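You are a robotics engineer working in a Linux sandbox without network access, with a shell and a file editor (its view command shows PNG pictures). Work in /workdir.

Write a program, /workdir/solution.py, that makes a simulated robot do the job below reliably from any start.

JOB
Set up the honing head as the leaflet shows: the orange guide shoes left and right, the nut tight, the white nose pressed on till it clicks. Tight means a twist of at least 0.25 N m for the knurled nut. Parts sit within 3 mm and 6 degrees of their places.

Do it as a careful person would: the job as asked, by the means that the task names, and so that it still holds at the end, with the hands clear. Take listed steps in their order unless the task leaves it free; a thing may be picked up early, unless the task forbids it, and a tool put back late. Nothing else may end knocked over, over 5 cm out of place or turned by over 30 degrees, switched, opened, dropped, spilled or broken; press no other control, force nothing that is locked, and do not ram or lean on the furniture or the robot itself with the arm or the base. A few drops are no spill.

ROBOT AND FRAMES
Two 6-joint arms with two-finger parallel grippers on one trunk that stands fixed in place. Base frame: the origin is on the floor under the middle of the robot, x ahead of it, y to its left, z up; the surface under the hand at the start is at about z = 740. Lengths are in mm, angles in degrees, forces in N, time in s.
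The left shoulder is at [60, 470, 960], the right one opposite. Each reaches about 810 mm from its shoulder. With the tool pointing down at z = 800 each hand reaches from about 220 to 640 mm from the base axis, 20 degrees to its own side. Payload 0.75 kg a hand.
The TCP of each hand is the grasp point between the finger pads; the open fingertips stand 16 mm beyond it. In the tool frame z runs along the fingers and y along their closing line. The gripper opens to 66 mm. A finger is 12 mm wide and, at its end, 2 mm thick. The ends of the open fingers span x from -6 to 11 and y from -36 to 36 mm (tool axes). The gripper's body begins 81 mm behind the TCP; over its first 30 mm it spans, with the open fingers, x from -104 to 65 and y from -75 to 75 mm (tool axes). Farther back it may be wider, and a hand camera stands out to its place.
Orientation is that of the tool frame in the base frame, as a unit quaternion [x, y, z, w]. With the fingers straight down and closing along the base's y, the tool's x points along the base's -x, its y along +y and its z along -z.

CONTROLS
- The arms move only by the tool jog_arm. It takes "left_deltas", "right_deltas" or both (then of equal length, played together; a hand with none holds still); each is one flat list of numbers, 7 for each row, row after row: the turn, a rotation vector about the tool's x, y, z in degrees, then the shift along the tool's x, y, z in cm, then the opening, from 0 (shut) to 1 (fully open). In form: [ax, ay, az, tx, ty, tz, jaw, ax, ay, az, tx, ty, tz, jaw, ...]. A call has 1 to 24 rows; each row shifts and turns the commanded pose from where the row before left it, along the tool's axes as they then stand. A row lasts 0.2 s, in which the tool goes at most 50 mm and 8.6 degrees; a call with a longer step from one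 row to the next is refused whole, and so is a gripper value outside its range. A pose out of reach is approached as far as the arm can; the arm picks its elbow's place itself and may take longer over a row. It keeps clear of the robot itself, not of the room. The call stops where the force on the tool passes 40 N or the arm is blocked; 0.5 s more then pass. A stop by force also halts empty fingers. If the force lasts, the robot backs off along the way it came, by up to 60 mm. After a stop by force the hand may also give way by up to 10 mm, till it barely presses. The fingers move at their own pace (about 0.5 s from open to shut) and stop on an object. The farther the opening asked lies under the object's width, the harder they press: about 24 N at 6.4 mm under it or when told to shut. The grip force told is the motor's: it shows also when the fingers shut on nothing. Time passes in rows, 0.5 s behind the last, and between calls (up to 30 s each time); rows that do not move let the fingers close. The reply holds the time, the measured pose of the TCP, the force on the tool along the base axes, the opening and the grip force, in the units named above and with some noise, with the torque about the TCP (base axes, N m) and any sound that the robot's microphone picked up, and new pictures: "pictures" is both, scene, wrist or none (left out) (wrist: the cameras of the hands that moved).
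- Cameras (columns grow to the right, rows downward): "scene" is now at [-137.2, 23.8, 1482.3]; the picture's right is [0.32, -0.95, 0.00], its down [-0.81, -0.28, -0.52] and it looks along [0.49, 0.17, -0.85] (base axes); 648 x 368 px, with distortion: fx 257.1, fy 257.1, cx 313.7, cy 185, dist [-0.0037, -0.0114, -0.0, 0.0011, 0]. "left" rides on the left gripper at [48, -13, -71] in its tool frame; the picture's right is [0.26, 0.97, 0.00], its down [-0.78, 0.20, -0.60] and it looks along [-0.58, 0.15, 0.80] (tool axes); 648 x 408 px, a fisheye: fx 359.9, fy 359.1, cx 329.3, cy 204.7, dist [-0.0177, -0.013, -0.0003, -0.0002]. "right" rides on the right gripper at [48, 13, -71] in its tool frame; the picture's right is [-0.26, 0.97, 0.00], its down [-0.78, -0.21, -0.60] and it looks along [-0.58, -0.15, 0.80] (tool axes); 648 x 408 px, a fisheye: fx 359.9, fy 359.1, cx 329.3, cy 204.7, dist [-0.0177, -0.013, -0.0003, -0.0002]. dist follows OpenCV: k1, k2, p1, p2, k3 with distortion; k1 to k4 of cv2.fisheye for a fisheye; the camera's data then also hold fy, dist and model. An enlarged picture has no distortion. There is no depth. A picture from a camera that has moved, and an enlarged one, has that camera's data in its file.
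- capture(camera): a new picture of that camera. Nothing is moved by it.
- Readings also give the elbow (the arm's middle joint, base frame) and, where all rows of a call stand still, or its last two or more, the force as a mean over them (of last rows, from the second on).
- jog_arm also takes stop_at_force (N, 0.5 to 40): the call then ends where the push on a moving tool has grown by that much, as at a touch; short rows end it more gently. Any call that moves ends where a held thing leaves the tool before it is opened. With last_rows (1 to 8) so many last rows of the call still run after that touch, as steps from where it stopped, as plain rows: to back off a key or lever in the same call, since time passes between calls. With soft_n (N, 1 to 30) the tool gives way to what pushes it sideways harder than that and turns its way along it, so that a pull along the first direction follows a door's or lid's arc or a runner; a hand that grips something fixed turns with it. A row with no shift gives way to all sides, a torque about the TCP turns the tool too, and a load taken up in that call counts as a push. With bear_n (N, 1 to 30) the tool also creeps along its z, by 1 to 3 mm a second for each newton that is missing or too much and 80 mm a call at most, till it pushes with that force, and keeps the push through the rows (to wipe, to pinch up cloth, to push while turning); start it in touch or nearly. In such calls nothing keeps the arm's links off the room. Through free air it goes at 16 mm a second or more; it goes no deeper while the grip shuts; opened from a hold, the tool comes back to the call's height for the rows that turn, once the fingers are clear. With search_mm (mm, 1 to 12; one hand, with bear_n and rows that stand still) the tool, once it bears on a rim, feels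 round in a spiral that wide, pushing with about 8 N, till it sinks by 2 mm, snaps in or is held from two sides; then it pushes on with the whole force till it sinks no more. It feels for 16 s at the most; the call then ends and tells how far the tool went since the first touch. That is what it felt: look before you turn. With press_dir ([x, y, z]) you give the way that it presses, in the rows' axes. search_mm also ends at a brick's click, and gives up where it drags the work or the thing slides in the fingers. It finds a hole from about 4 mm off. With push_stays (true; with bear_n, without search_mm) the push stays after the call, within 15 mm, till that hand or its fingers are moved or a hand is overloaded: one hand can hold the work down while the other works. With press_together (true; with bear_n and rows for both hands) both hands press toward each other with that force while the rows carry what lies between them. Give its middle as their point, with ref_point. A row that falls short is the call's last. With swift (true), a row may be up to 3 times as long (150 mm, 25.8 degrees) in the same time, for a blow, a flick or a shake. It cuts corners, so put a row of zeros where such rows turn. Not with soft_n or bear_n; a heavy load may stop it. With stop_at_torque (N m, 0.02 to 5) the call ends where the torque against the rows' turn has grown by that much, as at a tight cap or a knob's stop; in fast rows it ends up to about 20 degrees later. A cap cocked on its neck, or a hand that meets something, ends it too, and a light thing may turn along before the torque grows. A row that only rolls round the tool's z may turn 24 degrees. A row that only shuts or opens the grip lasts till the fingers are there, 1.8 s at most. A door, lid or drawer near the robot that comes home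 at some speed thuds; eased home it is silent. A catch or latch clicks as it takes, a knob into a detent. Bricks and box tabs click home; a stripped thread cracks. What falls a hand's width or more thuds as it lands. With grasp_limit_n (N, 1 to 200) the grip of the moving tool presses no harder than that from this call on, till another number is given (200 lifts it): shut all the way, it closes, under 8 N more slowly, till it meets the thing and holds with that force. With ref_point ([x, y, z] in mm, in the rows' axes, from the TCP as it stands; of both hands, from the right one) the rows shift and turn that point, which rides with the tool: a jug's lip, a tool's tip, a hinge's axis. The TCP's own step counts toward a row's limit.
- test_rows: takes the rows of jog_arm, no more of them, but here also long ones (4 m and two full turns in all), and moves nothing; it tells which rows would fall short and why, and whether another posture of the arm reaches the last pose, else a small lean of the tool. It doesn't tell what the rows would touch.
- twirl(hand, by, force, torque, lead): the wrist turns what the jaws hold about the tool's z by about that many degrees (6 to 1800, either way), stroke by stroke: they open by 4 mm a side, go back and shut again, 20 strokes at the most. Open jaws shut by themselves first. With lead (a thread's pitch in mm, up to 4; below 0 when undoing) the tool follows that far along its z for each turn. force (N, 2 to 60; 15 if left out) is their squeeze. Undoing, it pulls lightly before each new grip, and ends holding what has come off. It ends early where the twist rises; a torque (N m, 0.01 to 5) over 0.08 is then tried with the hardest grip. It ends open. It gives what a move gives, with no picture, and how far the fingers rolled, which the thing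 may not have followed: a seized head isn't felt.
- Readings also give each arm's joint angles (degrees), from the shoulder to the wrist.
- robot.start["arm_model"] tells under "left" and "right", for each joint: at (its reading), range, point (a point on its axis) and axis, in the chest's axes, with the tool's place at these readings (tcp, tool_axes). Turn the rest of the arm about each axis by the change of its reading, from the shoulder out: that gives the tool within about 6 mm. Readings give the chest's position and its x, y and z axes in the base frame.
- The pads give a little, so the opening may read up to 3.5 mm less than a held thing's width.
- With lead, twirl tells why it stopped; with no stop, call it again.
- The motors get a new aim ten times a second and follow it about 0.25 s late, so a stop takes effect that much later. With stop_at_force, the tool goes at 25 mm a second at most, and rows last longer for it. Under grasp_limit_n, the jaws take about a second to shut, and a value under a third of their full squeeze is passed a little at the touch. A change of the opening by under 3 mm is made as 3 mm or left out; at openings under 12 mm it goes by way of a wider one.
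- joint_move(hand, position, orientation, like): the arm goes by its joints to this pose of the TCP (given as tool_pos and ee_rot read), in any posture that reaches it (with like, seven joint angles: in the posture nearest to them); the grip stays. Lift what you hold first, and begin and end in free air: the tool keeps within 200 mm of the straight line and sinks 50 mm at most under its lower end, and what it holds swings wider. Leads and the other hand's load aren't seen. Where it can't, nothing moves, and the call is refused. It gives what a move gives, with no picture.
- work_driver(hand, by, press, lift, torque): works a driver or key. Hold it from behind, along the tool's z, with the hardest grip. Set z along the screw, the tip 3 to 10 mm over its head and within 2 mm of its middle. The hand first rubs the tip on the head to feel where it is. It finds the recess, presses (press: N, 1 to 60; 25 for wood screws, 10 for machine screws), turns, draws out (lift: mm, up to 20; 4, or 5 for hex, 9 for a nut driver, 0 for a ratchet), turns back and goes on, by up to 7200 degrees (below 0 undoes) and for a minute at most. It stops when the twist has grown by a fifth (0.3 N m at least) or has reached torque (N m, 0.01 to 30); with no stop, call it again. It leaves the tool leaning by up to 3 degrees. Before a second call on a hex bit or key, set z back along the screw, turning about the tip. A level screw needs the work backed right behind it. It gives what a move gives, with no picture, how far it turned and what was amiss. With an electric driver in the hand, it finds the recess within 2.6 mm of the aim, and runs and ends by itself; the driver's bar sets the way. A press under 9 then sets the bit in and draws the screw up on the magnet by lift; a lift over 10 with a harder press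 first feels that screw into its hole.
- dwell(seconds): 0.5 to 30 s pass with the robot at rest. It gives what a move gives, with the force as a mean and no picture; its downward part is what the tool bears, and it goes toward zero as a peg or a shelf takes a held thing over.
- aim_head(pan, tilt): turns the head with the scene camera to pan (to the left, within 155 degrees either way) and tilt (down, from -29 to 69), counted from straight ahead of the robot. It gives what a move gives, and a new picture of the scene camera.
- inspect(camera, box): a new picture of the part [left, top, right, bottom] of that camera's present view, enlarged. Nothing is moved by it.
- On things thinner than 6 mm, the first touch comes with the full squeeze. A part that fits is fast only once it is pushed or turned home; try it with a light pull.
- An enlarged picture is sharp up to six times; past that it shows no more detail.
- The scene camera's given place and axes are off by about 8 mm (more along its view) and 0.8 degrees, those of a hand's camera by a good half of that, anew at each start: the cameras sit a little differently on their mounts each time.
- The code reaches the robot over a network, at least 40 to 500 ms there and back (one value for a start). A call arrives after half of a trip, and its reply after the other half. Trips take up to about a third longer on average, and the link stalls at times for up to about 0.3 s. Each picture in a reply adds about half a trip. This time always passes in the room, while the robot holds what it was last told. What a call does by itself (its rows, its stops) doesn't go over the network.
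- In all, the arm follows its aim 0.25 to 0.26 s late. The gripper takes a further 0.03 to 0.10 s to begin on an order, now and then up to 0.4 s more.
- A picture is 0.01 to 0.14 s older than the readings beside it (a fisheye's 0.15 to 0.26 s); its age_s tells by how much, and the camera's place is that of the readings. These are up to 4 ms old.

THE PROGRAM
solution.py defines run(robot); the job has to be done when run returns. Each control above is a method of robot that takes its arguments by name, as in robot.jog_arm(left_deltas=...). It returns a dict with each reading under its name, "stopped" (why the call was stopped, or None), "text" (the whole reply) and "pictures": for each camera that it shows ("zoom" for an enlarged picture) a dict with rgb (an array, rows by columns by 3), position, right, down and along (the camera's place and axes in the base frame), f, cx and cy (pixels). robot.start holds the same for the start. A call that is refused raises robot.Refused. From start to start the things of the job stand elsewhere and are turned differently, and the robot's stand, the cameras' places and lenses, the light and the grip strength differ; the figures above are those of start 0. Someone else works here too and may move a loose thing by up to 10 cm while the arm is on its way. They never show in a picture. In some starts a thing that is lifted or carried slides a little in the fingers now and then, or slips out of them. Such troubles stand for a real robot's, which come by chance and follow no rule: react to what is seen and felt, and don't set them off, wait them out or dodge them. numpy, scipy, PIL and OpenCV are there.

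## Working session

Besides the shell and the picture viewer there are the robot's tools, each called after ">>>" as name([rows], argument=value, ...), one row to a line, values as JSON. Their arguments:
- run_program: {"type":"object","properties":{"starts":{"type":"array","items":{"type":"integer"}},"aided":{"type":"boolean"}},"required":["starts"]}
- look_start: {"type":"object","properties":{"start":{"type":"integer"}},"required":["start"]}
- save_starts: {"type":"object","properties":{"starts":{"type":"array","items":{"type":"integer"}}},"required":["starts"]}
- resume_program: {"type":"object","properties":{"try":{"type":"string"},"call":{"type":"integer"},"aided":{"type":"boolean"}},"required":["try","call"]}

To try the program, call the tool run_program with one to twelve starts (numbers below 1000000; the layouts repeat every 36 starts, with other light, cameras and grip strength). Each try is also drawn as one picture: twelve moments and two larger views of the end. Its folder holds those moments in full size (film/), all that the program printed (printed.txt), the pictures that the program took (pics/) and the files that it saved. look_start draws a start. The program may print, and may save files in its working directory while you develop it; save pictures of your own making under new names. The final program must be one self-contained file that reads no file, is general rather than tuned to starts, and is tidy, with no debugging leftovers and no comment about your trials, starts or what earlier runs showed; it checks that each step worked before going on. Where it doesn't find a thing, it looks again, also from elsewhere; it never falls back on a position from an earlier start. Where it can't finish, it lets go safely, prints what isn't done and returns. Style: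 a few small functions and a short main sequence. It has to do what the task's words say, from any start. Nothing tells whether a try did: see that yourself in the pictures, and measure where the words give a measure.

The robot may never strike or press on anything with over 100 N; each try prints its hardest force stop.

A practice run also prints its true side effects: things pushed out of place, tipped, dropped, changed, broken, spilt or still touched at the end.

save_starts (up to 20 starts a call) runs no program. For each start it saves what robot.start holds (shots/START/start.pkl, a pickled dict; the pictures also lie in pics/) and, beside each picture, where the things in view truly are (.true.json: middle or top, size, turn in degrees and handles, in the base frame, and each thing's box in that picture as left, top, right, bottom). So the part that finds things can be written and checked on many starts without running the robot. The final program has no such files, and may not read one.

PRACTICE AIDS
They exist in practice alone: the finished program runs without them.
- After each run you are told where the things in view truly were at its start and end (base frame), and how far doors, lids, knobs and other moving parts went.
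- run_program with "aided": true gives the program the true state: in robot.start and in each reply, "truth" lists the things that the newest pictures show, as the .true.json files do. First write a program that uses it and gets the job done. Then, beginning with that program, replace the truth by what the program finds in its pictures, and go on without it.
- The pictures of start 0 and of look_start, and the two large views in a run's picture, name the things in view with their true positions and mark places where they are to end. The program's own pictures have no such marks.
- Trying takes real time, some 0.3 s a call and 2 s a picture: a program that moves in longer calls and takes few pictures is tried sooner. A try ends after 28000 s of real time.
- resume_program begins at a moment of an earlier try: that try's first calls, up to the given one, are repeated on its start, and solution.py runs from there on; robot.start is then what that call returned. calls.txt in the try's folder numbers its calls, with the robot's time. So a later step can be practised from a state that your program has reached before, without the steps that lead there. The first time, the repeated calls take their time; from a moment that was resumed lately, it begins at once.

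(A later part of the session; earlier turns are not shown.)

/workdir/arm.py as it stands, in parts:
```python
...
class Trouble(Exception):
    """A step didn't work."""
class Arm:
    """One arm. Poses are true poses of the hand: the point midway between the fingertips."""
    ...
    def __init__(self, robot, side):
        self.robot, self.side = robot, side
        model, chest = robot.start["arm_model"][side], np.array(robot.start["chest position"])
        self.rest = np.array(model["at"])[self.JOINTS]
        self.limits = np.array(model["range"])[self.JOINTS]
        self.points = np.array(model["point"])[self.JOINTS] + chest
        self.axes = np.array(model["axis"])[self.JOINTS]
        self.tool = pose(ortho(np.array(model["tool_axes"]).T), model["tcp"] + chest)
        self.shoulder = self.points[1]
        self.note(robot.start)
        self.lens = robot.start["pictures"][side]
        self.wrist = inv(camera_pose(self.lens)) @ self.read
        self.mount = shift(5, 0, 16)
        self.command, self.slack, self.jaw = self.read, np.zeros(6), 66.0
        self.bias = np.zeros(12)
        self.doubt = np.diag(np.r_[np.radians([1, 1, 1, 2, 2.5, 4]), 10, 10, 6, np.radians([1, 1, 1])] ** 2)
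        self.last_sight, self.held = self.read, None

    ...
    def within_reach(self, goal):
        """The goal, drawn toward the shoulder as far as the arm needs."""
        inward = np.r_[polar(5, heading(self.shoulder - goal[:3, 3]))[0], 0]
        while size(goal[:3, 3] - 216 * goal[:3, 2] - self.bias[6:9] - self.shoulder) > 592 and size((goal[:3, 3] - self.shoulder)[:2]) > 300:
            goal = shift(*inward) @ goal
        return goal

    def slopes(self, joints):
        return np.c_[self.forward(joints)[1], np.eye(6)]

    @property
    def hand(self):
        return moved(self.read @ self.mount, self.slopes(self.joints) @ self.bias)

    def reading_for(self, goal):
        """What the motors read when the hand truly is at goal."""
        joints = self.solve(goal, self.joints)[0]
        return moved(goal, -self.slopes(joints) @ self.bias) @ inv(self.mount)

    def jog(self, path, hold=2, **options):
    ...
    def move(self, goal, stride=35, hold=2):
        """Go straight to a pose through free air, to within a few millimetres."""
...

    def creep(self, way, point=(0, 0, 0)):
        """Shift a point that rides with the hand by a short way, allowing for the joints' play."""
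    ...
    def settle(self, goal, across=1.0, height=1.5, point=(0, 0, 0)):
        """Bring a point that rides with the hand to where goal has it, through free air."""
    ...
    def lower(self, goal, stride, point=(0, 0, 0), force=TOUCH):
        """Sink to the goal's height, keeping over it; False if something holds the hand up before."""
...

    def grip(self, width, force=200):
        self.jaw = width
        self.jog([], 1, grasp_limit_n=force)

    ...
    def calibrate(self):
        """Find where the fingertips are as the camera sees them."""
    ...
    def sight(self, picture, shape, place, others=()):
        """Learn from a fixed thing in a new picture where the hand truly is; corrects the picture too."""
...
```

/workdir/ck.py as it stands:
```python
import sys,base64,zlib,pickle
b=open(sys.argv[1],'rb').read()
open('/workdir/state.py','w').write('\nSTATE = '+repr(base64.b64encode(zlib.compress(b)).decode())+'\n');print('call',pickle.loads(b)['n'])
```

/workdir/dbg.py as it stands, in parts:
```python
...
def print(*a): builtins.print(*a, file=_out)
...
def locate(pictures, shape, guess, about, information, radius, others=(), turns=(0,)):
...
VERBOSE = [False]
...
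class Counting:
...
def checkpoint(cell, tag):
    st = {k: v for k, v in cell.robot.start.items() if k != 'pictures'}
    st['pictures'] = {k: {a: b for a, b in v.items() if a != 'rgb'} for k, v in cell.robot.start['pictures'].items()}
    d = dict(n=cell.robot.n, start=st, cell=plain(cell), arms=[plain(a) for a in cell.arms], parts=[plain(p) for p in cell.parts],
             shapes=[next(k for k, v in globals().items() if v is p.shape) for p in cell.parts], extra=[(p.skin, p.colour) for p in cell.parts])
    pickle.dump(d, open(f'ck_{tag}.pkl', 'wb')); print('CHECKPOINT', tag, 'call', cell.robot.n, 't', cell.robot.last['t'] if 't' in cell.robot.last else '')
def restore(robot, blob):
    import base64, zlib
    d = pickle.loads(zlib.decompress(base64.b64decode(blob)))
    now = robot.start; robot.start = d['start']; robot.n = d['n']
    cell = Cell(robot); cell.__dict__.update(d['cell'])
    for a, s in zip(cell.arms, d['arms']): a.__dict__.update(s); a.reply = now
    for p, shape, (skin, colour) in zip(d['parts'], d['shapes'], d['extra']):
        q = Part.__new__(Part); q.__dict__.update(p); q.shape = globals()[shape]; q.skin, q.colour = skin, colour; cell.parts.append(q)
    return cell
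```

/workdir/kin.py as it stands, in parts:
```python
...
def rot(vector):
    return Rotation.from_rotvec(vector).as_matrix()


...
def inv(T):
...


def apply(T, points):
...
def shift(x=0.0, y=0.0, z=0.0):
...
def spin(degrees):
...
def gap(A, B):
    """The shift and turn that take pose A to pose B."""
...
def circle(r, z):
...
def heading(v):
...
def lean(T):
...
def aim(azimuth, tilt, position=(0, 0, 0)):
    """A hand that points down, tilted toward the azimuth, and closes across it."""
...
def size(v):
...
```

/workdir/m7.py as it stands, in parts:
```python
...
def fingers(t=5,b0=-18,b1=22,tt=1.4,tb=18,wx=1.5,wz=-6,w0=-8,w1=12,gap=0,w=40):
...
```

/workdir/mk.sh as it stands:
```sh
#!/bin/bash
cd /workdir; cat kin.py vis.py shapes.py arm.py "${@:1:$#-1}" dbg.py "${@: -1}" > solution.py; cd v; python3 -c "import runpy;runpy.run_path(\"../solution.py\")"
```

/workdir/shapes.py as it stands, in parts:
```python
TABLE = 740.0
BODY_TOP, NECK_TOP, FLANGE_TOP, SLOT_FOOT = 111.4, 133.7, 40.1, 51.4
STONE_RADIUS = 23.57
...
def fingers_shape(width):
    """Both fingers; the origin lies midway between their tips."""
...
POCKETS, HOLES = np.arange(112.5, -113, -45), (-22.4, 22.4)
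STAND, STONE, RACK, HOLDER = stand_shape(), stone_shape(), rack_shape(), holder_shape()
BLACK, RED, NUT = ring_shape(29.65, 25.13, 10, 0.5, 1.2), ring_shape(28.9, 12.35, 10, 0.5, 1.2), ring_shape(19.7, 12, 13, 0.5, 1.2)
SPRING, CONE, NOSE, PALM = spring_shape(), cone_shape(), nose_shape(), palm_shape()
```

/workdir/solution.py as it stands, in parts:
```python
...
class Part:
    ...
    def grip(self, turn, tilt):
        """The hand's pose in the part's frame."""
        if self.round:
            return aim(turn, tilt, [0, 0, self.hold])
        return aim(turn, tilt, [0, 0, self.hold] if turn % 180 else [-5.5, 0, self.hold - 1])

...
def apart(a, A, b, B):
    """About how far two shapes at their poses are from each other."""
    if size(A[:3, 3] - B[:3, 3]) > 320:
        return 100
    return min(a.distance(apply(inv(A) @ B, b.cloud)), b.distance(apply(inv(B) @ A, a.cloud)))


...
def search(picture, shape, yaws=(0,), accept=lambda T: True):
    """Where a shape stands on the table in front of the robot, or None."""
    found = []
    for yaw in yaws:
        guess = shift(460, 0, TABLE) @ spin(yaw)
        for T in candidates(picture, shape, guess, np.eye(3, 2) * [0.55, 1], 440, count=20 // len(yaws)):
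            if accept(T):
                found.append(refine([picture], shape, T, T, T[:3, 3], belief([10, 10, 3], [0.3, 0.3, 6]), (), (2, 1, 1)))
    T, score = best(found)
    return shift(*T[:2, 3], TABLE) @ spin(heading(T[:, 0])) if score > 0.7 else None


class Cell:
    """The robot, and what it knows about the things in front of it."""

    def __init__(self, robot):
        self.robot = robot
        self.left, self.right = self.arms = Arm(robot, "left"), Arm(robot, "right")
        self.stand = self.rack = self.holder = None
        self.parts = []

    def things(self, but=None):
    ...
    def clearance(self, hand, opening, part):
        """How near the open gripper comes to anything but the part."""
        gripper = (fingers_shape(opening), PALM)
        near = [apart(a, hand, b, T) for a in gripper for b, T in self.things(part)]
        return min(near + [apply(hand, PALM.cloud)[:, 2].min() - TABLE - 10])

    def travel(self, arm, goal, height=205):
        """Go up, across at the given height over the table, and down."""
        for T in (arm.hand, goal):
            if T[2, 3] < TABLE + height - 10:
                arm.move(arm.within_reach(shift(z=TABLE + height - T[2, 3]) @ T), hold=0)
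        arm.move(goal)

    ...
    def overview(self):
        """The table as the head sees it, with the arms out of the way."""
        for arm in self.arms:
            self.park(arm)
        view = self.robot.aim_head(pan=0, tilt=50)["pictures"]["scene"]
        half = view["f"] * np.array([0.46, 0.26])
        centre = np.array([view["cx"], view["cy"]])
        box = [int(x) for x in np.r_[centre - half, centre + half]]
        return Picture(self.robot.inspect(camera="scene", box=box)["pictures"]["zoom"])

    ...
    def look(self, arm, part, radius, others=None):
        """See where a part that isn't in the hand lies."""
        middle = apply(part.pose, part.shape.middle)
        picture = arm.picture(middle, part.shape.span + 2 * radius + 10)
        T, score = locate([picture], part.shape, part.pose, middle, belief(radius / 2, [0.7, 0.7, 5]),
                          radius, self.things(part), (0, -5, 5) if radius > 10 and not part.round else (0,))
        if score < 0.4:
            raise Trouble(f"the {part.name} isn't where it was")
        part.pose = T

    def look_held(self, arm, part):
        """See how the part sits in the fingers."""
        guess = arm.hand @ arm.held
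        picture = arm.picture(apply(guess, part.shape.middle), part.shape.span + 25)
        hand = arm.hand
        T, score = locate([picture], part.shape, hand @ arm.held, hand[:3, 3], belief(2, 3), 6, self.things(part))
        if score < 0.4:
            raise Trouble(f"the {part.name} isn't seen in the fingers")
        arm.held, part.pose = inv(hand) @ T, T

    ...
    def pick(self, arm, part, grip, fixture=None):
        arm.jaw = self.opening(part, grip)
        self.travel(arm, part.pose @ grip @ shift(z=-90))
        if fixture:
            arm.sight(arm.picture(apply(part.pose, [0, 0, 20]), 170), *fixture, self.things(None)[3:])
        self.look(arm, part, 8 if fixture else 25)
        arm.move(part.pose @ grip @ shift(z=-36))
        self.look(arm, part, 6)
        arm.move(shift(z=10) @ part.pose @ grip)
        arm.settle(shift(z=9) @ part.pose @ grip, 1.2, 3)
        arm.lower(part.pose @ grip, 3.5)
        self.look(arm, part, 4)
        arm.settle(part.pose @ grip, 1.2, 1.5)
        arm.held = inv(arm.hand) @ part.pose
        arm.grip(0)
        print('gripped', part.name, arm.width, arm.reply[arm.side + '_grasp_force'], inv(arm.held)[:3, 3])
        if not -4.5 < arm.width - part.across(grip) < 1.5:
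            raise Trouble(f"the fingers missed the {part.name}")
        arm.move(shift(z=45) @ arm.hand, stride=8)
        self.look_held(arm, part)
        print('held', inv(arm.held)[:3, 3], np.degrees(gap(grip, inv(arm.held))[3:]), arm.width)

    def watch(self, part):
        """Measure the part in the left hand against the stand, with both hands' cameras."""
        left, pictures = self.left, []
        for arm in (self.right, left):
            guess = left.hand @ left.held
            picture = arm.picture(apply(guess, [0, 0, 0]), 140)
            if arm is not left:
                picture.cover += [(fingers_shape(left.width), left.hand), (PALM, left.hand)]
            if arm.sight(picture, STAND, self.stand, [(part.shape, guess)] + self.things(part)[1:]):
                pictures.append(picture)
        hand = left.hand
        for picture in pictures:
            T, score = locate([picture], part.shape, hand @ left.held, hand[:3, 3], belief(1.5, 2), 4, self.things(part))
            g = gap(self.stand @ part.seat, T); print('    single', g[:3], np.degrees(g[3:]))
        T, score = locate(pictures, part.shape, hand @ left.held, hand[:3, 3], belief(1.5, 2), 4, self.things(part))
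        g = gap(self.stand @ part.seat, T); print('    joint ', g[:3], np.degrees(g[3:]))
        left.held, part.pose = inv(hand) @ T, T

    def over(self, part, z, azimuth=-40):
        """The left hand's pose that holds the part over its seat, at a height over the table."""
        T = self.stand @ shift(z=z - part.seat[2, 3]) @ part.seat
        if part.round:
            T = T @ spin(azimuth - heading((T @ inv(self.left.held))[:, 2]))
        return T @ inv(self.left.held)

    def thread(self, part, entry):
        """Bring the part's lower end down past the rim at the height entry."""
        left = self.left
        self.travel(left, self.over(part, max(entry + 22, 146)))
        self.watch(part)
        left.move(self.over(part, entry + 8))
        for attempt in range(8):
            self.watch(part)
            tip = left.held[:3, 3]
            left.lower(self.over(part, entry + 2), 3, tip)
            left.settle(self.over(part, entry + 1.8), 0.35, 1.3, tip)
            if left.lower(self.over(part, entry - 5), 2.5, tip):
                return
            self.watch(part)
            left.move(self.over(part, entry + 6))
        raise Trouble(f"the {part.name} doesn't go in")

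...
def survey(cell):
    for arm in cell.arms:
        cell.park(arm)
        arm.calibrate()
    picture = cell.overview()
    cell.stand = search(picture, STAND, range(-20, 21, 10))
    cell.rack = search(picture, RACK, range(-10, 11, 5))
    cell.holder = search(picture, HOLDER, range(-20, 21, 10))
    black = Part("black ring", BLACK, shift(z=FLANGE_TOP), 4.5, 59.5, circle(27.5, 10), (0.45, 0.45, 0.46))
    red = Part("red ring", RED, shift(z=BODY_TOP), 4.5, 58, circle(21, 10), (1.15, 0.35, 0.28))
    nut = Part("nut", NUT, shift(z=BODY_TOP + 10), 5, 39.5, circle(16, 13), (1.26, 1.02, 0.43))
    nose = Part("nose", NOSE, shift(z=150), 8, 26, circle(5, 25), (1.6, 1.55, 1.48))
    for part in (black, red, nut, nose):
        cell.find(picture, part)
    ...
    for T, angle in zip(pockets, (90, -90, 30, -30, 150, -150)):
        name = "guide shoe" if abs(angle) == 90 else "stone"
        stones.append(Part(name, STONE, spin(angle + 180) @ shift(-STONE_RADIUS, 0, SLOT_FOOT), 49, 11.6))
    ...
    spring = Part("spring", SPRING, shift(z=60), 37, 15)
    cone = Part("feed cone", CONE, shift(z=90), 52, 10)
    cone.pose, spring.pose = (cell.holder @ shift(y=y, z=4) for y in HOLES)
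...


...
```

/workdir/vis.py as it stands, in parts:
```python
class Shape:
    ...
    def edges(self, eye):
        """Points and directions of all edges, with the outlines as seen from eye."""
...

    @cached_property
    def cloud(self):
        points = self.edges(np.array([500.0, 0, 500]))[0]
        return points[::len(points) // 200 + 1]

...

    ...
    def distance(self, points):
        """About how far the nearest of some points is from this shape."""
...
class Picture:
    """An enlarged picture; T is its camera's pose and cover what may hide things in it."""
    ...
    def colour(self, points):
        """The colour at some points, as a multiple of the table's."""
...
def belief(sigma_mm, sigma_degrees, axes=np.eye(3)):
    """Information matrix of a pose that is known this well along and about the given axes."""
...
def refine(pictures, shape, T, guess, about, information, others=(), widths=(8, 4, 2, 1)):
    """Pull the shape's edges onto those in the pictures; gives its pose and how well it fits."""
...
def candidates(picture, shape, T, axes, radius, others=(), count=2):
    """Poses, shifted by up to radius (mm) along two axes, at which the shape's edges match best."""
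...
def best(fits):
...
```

View /workdir/v/a.png

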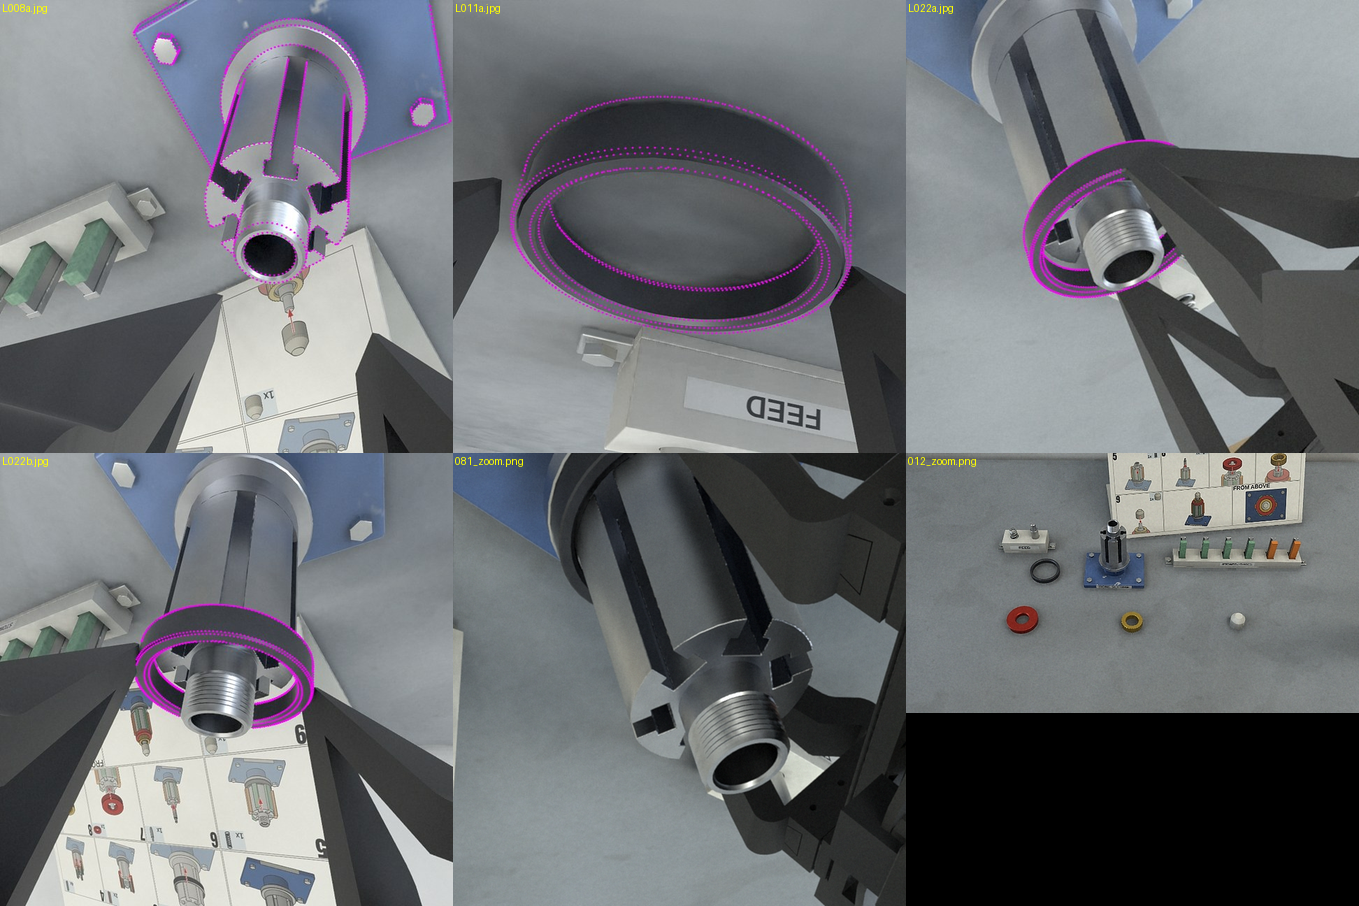

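```bash
cd /workdir; cp cell.py old/cell_v1.py
python3 - <<'EOF'
import re
s=open('kin.py').read()
s=s.replace("    return Rotation.from_rotvec(vector).as_matrix()","    return cv2.Rodrigues(np.array(vector, float))[0]")
open('kin.py','w').write(s)
s=open('vis.py').read()
s=s.replace("""        points = self.edges(np.array([500.0, 0, 500]))[0]
        return points[::len(points) // 200 + 1]""","""        return self.edges(np.array([500.0, 0, 500]))[0][::2]""")
open('vis.py','w').write(s)
EOF
cat > cell.py <<'EOF'


class Part:
    """A loose part. It is held at the height hold, enters at the height entry, and belongs at seat on the stand."""

    def __init__(self, name, shape, seat, entry, hold, width, skin=None, colour=None):
        self.name, self.shape, self.seat, self.entry = name, shape, seat, entry
        self.hold, self.width, self.skin, self.colour = hold, width, skin, colour
        self.round = shape is not STONE
        self.tip = [0, 0, 0] if self.round else [4.5, 0, 0]
        self.pose = self.fixture = None

    def grip(self, turn, tilt):
        """The hand's pose in the part's frame."""
        if self.round or turn % 180:
            return aim(turn, tilt, [0, 0, self.hold])
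        return aim(turn, tilt, [-5.5, 0, self.hold - 1])

    def grips(self, tilts=(25, 30, 35)):
        return [self.grip(turn, tilt) for turn in range(0, 360, 15 if self.round else 90) for tilt in tilts]

    def across(self, grip):
        return 18.8 if not self.round and abs(grip[0, 1]) > 0.7 else self.width

    def opening(self, grip, gap=8):
        return min(66, self.across(grip) + 2 * gap)

    def has_colour(self, picture, T):
        change = np.log(picture.colour(apply(T, self.skin)) / self.colour)
        return np.ptp(change) < 0.35 and abs(change.mean()) < 0.45


def apart(a, A, b, B):
    """About how far two shapes at their poses are from each other."""
    rough = size(apply(A, a.middle) - apply(B, b.middle)) - 0.8 * (a.span + b.span)
    if rough > 30:
        return rough
    return min(a.distance(apply(inv(A) @ B, b.cloud)), b.distance(apply(inv(B) @ A, a.cloud)))


def upright(T):
    return shift(*T[:3, 3]) @ spin(heading(T[:, 0]))


def search(picture, shape, yaws=(0,), accept=lambda T: True):
    """Where a shape stands on the table in front of the robot, or None."""
    found = []
    for yaw in yaws:
        guess = shift(460, 0, TABLE) @ spin(yaw)
        for T in candidates(picture, shape, guess, np.eye(3, 2) * [0.55, 1], 440, count=20 // len(yaws)):
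            if accept(T):
                found.append(refine([picture], shape, T, T, T[:3, 3], belief([10, 10, 3], [0.3, 0.3, 6]), (), (2, 1, 1)))
    T, score = best(found)
    return shift(*T[:2, 3], TABLE) @ spin(heading(T[:, 0])) if score > 0.7 else None


class Cell:
    """The robot, and what it knows about the things in front of it."""

    def __init__(self, robot):
        self.robot = robot
        self.left, self.right = self.arms = Arm(robot, "left"), Arm(robot, "right")
        self.stand = self.rack = self.holder = None
        self.parts = []

    def things(self, *but):
        fixed = [(STAND, self.stand), (RACK, self.rack), (HOLDER, self.holder)]
        loose = [(part.shape, part.pose) for part in self.parts if part not in but]
        return [(shape, T) for shape, T in fixed + loose if T is not None and shape not in but]

    def clearance(self, hand, opening, part):
        """How near the open gripper comes to anything but the part."""
        gripper = (fingers_shape(opening), PALM)
        near = [apart(a, hand, b, T) for a in gripper for b, T in self.things(part)]
        return min(near + [apply(hand, PALM.cloud)[:, 2].min() - TABLE - 10])

    def ease(self, arm, part, T, grip):
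        """How easily the hand gets at a part that stands at T; below zero it can't."""
        hand = T @ grip
        room = arm.room(hand, hand @ shift(z=-90), shift(z=45) @ hand)
        return room if room < 0 else min(room, 1.5 * self.clearance(hand, part.opening(grip), part) - 3, 20)

    def travel(self, arm, goal, height=205):
        """Go up, across at the given height over the table, and down."""
        for T in (arm.hand, goal):
            if T[2, 3] < TABLE + height - 10:
                arm.move(arm.within_reach(shift(z=TABLE + height - T[2, 3]) @ T), hold=0)
        arm.move(goal)

    def park(self, arm):
        side = np.sign(arm.shoulder[1])
        goal = aim(-10 * side, 0, [280, 440 * side, TABLE + 200])
        if size(arm.hand[:3, 3] - goal[:3, 3]) > 40:
            self.travel(arm, goal)

    def overview(self):
        """The table as the head sees it, with the arms out of the way."""
        for arm in self.arms:
            self.park(arm)
        view = self.robot.aim_head(pan=0, tilt=50)["pictures"]["scene"]
        half = view["f"] * np.array([0.46, 0.26])
        centre = np.array([view["cx"], view["cy"]])
        box = [int(x) for x in np.r_[centre - half, centre + half]]
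        return Picture(self.robot.inspect(camera="scene", box=box)["pictures"]["zoom"])

    def find(self, picture, part):
        def accept(T):
            free = all(apart(part.shape, shift(z=3) @ T, *thing) > -3 for thing in self.things(part))
            return part.has_colour(picture, T) and free
        part.pose = search(picture, part.shape, accept=accept)

    def look(self, arm, part, radius):
        """See where a part that isn't in the hand lies."""
        middle = apply(part.pose, part.shape.middle)
        picture = arm.picture(middle, part.shape.span + 2 * radius + 10)
        T, score = locate([picture], part.shape, part.pose, middle, belief(radius / 2, [1, 1, 0.5 if part.round else 5]),
                          radius, self.things(part), (0, -5, 5) if radius > 10 and not part.round else (0,))
        if score < 0.4:
            raise Trouble(f"the {part.name} isn't where it was")
        part.pose = T

    def look_held(self, arm, part):
        """See how the part sits in the fingers."""
        guess = arm.hand @ arm.held
        picture = arm.picture(apply(guess, part.shape.middle), part.shape.span + 25)
        hand = arm.hand
        T, score = locate([picture], part.shape, hand @ arm.held, hand[:3, 3], belief(2, 3), 6, self.things(part))
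        if score < 0.4:
            raise Trouble(f"the {part.name} isn't seen in the fingers")
        arm.held, part.pose = inv(hand) @ T, T

    def pick(self, arm, part, grip):
        arm.jaw = part.opening(grip)
        self.travel(arm, part.pose @ grip @ shift(z=-90))
        if part.fixture:
            shape, T = (RACK, self.rack) if part.fixture == "rack" else (HOLDER, self.holder)
            arm.sight(arm.picture(apply(part.pose, [0, 0, 20]), 170), shape, T, self.things(shape))
        self.look(arm, part, 8 if part.fixture else 25)
        arm.move(part.pose @ grip @ shift(z=-36))
        self.look(arm, part, 6)
        arm.move(shift(z=10) @ part.pose @ grip)
        arm.settle(shift(z=9) @ part.pose @ grip, 1.2, 3)
        arm.lower(part.pose @ grip, 3.5)
        self.look(arm, part, 4)
        arm.settle(part.pose @ grip, 1.0, 1.5)
        arm.held = inv(arm.hand) @ part.pose
        arm.grip(0)
        print('gripped', part.name, arm.width, arm.reply[arm.side + '_grasp_force'], inv(arm.held)[:3, 3])
        if not -4.5 < arm.width - part.across(grip) < 1.5:
            raise Trouble(f"the fingers missed the {part.name}")
        if part.fixture:
            arm.rise(shift(z=30) @ arm.hand, 6)
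        arm.move(shift(z=45) @ arm.hand, stride=8)
        part.fixture = None
        self.look_held(arm, part)
        print('held', inv(arm.held)[:3, 3], np.degrees(gap(grip, inv(arm.held))[3:]), arm.width)

    def set_down(self, arm, part, place):
        """Stand the part that is in the hand on the table."""
        self.travel(arm, shift(z=25) @ place @ inv(arm.held))
        self.look_held(arm, part)
        goal = place @ inv(arm.held)
        arm.move(shift(z=10) @ goal)
        if arm.lower(shift(z=-15) @ goal, 2.5, arm.held[:3, 3]):
            raise Trouble(f"the table isn't felt under the {part.name}")
        print('down', (arm.hand @ arm.held)[:3, 3], lean(arm.hand @ arm.held))
        part.pose = shift(*(arm.hand @ arm.held)[:2, 3], TABLE) @ spin(heading((arm.hand @ arm.held)[:, 0]))
        arm.grip(part.opening(inv(arm.held), 10))
        arm.held = None
        arm.move(shift(z=40) @ arm.hand, 10)

    def watch(self, part):
        """Measure the part in the left hand against the stand, with both hands' cameras."""
        left, pictures = self.left, []
        for arm in (self.right, left):
            guess = left.hand @ left.held
            picture = arm.picture(apply(guess, [0, 0, 0]), 140)
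            if arm is not left:
                picture.cover += [(fingers_shape(left.width), left.hand), (PALM, left.hand)]
            if arm.sight(picture, STAND, self.stand, [(part.shape, guess)] + self.things(part, STAND)):
                pictures.append(picture)
        hand = left.hand
        for picture in pictures:
            T, score = locate([picture], part.shape, hand @ left.held, hand[:3, 3], belief(1.5, 2), 4, self.things(part))
            g = gap(self.stand @ part.seat, T); print('    single', g[:3], np.degrees(g[3:]))
        T, score = locate(pictures, part.shape, hand @ left.held, hand[:3, 3], belief(1.5, 2), 4, self.things(part))
        g = gap(self.stand @ part.seat, T); print('    joint ', g[:3], np.degrees(g[3:]))
        left.held, part.pose = inv(hand) @ T, T

    def over(self, part, z, held=None, azimuth=-40):
        """The left hand's pose that holds the part over its seat, at a height over the table."""
        grip = inv(self.left.held if held is None else held)
        T = self.stand @ shift(z=z - part.seat[2, 3]) @ part.seat
        if part.round:
            T = T @ spin(azimuth - heading((T @ grip)[:, 2]))
        return T @ grip

    def thread(self, part):
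        """Bring the part's lower end down past the rim at its entry."""
        left, entry = self.left, part.entry
        self.watch(part)
        left.move(self.over(part, entry + 8))
        for attempt in range(10):
            self.watch(part)
            tip = apply(left.held, part.tip)
            left.lower(self.over(part, entry + 2), 3, tip)
            left.settle(self.over(part, entry + 1.8), 0.35, 1.3, tip)
            if left.lower(self.over(part, entry - 5), 2.5, tip):
                return
            self.watch(part)
            left.move(self.over(part, entry + 6))
        raise Trouble(f"the {part.name} doesn't go in")

    def vantage(self):
        self.right.jaw = 66
        self.travel(self.right, self.stand @ aim(60, 38, [0, 0, BODY_TOP]) @ shift(x=5, z=-175))
        self.right.sight(self.right.picture(apply(self.stand, [0, 0, 70]), 170), STAND, self.stand, self.things(STAND))

    def seat_grips(self, part):
        """The grips with which the left hand can bring the part to its seat, the easiest first."""
        def room(grip):
            return min(12, self.left.room(*[self.over(part, part.entry + z, inv(grip)) for z in (25, -25)]))
        if part.round:
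            return part.grips((30,))
        return [max(part.grips((25, 30, 35, 40)), key=lambda grip: room(grip) + 0.1 * lean(grip))]

    def meeting(self, part, grips):
        """A free place where the right hand can stand the part, and the left take it."""
        spots = [(x, y) for x in range(280, 460, 20) for y in range(-160, 101, 20)]
        spots.sort(key=lambda spot: size(np.subtract(spot, (370, -20))))
        held = inv(self.right.held)
        for spot in spots:
            T = shift(*spot, TABLE)
            if min(apart(part.shape, T, *thing) for thing in self.things(part)) > 40:
                def ease(T):
                    return min(self.ease(self.right, part, T, held), max(self.ease(self.left, part, T, g) for g in grips))
                T = max((T @ spin(yaw) for yaw in range(0, 360, 15)), key=ease)
                print('meeting', spot, heading(T[:, 0]), ease(T))
                if ease(T) > 8:
                    return T
        raise Trouble(f"there is no free place to hand the {part.name} over")

    def fetch(self, part):
        """Get the part into the left hand, by way of the right one where need be."""
        left, right = self.arms
        grips = self.seat_grips(part)
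        print('seat grip', part.name, heading(grips[0][:, 2]), 180 - lean(grips[0]))
        if max(self.ease(left, part, part.pose, grip) for grip in grips) < 4:
            grip = max(part.grips(), key=lambda grip: self.ease(right, part, part.pose, grip) + 0.1 * lean(grip))
            print('right grip', heading(grip[:, 2]), 180 - lean(grip), self.ease(right, part, part.pose, grip))
            self.park(left)
            self.pick(right, part, grip)
            self.set_down(right, part, self.meeting(part, grips))
        self.park(right)
        self.pick(left, part, max(grips, key=lambda grip: self.ease(left, part, part.pose, grip)
                                  - 0.02 * abs(heading((part.pose @ grip)[:, 2]) + 40)))

    def insert(self, part):
        left = self.left
        self.thread(part)
        opening = part.opening(inv(left.held), 5)
        depth = next(z for z in np.arange(part.seat[2, 3] + 1, part.entry)
                     if self.clearance(self.over(part, z), opening, part) > 2.5)
        print('depth', depth)
        left.lower(self.over(part, depth), 6, apply(left.held, part.tip), 10)
        left.grip(opening)
        left.held, part.pose = None, self.stand @ part.seat
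        left.rise(shift(z=15) @ left.hand, 6)
        left.move(shift(z=50) @ left.hand, 15)


def make_parts():
    stones = [Part("guide shoe" if abs(angle) == 90 else "stone", STONE,
                   spin(angle + 180) @ shift(-STONE_RADIUS, 0, SLOT_FOOT), BODY_TOP, 49, 11.6)
              for angle in (90, -90, 30, -30, 150, -150)]
    return [Part("black ring", BLACK, shift(z=FLANGE_TOP), BODY_TOP, 4.5, 59.5, circle(27.5, 10), (0.45, 0.45, 0.46)),
            *stones,
            Part("spring", SPRING, shift(z=60), NECK_TOP, 38, 15),
            Part("feed cone", CONE, shift(z=90), NECK_TOP, 52, 10),
            Part("red ring", RED, shift(z=BODY_TOP), NECK_TOP, 4.5, 58, circle(21, 10), (1.15, 0.35, 0.28)),
            Part("nut", NUT, shift(z=BODY_TOP + 10), NECK_TOP, 5, 39.5, circle(16, 13), (1.26, 1.02, 0.43)),
            Part("nose", NOSE, shift(z=150), 160, 8, 26, circle(5, 25), (1.6, 1.55, 1.48))]


def survey(cell):
    for arm in cell.arms:
        cell.park(arm)
        arm.calibrate()
    picture = cell.overview()
    cell.stand = search(picture, STAND, range(-20, 21, 10))
    cell.rack = search(picture, RACK, range(-10, 11, 5))
    cell.holder = search(picture, HOLDER, range(-20, 21, 10))
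    cell.parts = make_parts()
    for part in cell.parts:
        if part.colour:
            cell.find(picture, part)
    pockets = [cell.rack @ shift(y=y, z=4) for y in POCKETS]
    face = [(-9.3, y, z) for y in (-2, 0, 2) for z in (30, 40, 50)]
    pockets.sort(key=lambda T: -np.divide(*picture.colour(apply(T, face))[:2]))
    for part, T in zip(cell.parts[1:7], pockets):
        part.pose, part.fixture = T, "rack"
    for part, y in zip(cell.parts[7:9], HOLES[::-1]):
        part.pose, part.fixture = cell.holder @ shift(y=y, z=4), "holder"
EOF
python3 - <<'EOF'
s=open('/workdir/arm.py').read()
s=s.replace('''    def grip(self, width''','''    def rise(self, goal, stride):
        """Rise to the goal's height, keeping under it."""
        for _ in range(12):
            miss = self.miss(goal, (0, 0, 0))
            if miss[2] > 1.5:
                self.creep([*np.clip(miss[:2], -2, 2), min(miss[2], stride)])

    def grip(self, width''')
open('/workdir/arm.py','w').write(s)
s=open('/workdir/vis.py').read()
s=s.replace('''    @property
    def middle''','''    @cached_property
    def middle''').replace('''    @property
    def span''','''    @cached_property
    def span''')
open('/workdir/vis.py','w').write(s)
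s=open('/workdir/dbg.py').read()
i=s.index("    for p, shape, (skin")
s=s[:i]+'''    cell.parts = make_parts()
    for q, p in zip(cell.parts, d['parts']):
        q.pose = p['pose']; q.fixture = p.get('fixture', 'rack' if q.shape is STONE else 'holder' if q.shape in (SPRING, CONE) else None)
    return cell
'''
s=s.replace(""",
             shapes=[next(k for k, v in globals().items() if v is p.shape) for p in cell.parts], extra=[(p.skin, p.colour) for p in cell.parts])""",")")
open('/workdir/dbg.py','w').write(s)
EOF
python3 ck.py runs/019_start3/ck_ringdone.pkl
cat > e13.py <<'EOF'


def run(robot):
    robot = Counting(robot)
    cell = restore(robot, STATE); L, R = cell.arms
    cell.parts[0].pose = cell.stand @ cell.parts[0].seat
    VERBOSE[0] = True
    for k in (1, 2):
        part = cell.parts[k]
        cell.fetch(part)
        cell.travel(L, cell.over(part, 146))
        cell.vantage()
        checkpoint(cell, f'hover{k}')
        cell.insert(part)
        R.picture(apply(cell.stand, [0, 0, 90]), 130)
        checkpoint(cell, f'done{k}')
EOF
./mk.sh cell.py state.py e13.py; tail -5 runs/019_start3/calls.txt; wc -l runs/019_start3/calls.txt; cat dry.py | head -60
```

```text
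call 68
64 90.6 s jog_arm
65 92.8 s jog_arm
66 92.9 s inspect
67 95.9 s jog_arm
68 96.0 s inspect
68 runs/019_start3/calls.txt
import pickle,sys,runpy,numpy as np
st=pickle.load(open('shots/3/start.pkl','rb'))
g=runpy.run_path('solution.py')
class Fake:
    start=st
    def __getattr__(s,n): return lambda **k: st
A=g['Arm']
def note(s,r):
    s.r=r
    if hasattr(s,'cmd'): s.T=s.cmd.copy();s.q=np.round(s.qc)
    else: old(s,r)
old=A.note;A.note=note
g['run'](Fake())
```

>>> resume_program(try="019_start3", call=68)

```text
start 3: the program ran to its end; ended at 442 s after 262 calls; force stops 0; side effects: none; picture: runs/020_start3/film.png
truly, at the start (base frame, mm): lower keeper ring middle [546.0, 192.0, 745.0], turned -122.0 degrees; honing stone middle [580.0, -88.0, 774.0], turned 180.0 degrees; honing stone middle [580.0, -133.0, 774.0], turned 180.0 degrees; honing stone middle [580.0, -178.0, 774.0], turned 180.0 degrees; honing stone middle [580.0, -223.0, 774.0], turned 180.0 degrees; guide shoe middle [580.0, -268.0, 774.0], turned 180.0 degrees; guide shoe middle [580.0, -313.0, 774.0], turned 180.0 degrees; return spring middle [620.0, 262.0, 767.0], turned -90.0 degrees; feed cone middle [620.0, 218.0, 775.0], turned -90.0 degrees; upper keeper ring middle [423.0, 218.0, 745.0], turned -77.0 degrees; knurled nut middle [418.0, 13.0, 746.0], turned -89.0 degrees; pilot nose middle [420.0, -183.0, 753.0], turned -93.0 degrees
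truly, at the end (base frame, mm): lower keeper ring middle [550.0, 50.0, 785.0], turned -162.0 degrees; honing stone middle [580.0, -88.0, 774.0], turned 180.0 degrees; honing stone middle [580.0, -133.0, 774.0], turned 180.0 degrees; honing stone middle [580.0, -178.0, 774.0], turned 180.0 degrees; honing stone middle [580.0, -223.0, 774.0], turned 180.0 degrees; guide shoe middle [550.0, 26.0, 820.0], turned -89.0 degrees; guide shoe middle [550.0, 74.0, 820.0], turned 90.0 degrees; return spring middle [620.0, 262.0, 767.0], turned -90.0 degrees; feed cone middle [620.0, 218.0, 775.0], turned -90.0 degrees; upper keeper ring middle [423.0, 218.0, 745.0], turned -77.0 degrees; knurled nut middle [418.0, 13.0, 746.0], turned -89.0 degrees; pilot nose middle [420.0, -183.0, 753.0], turned -93.0 degrees; leaflet middle [763.0, -141.0, 873.0], turned -82.0 degrees
```

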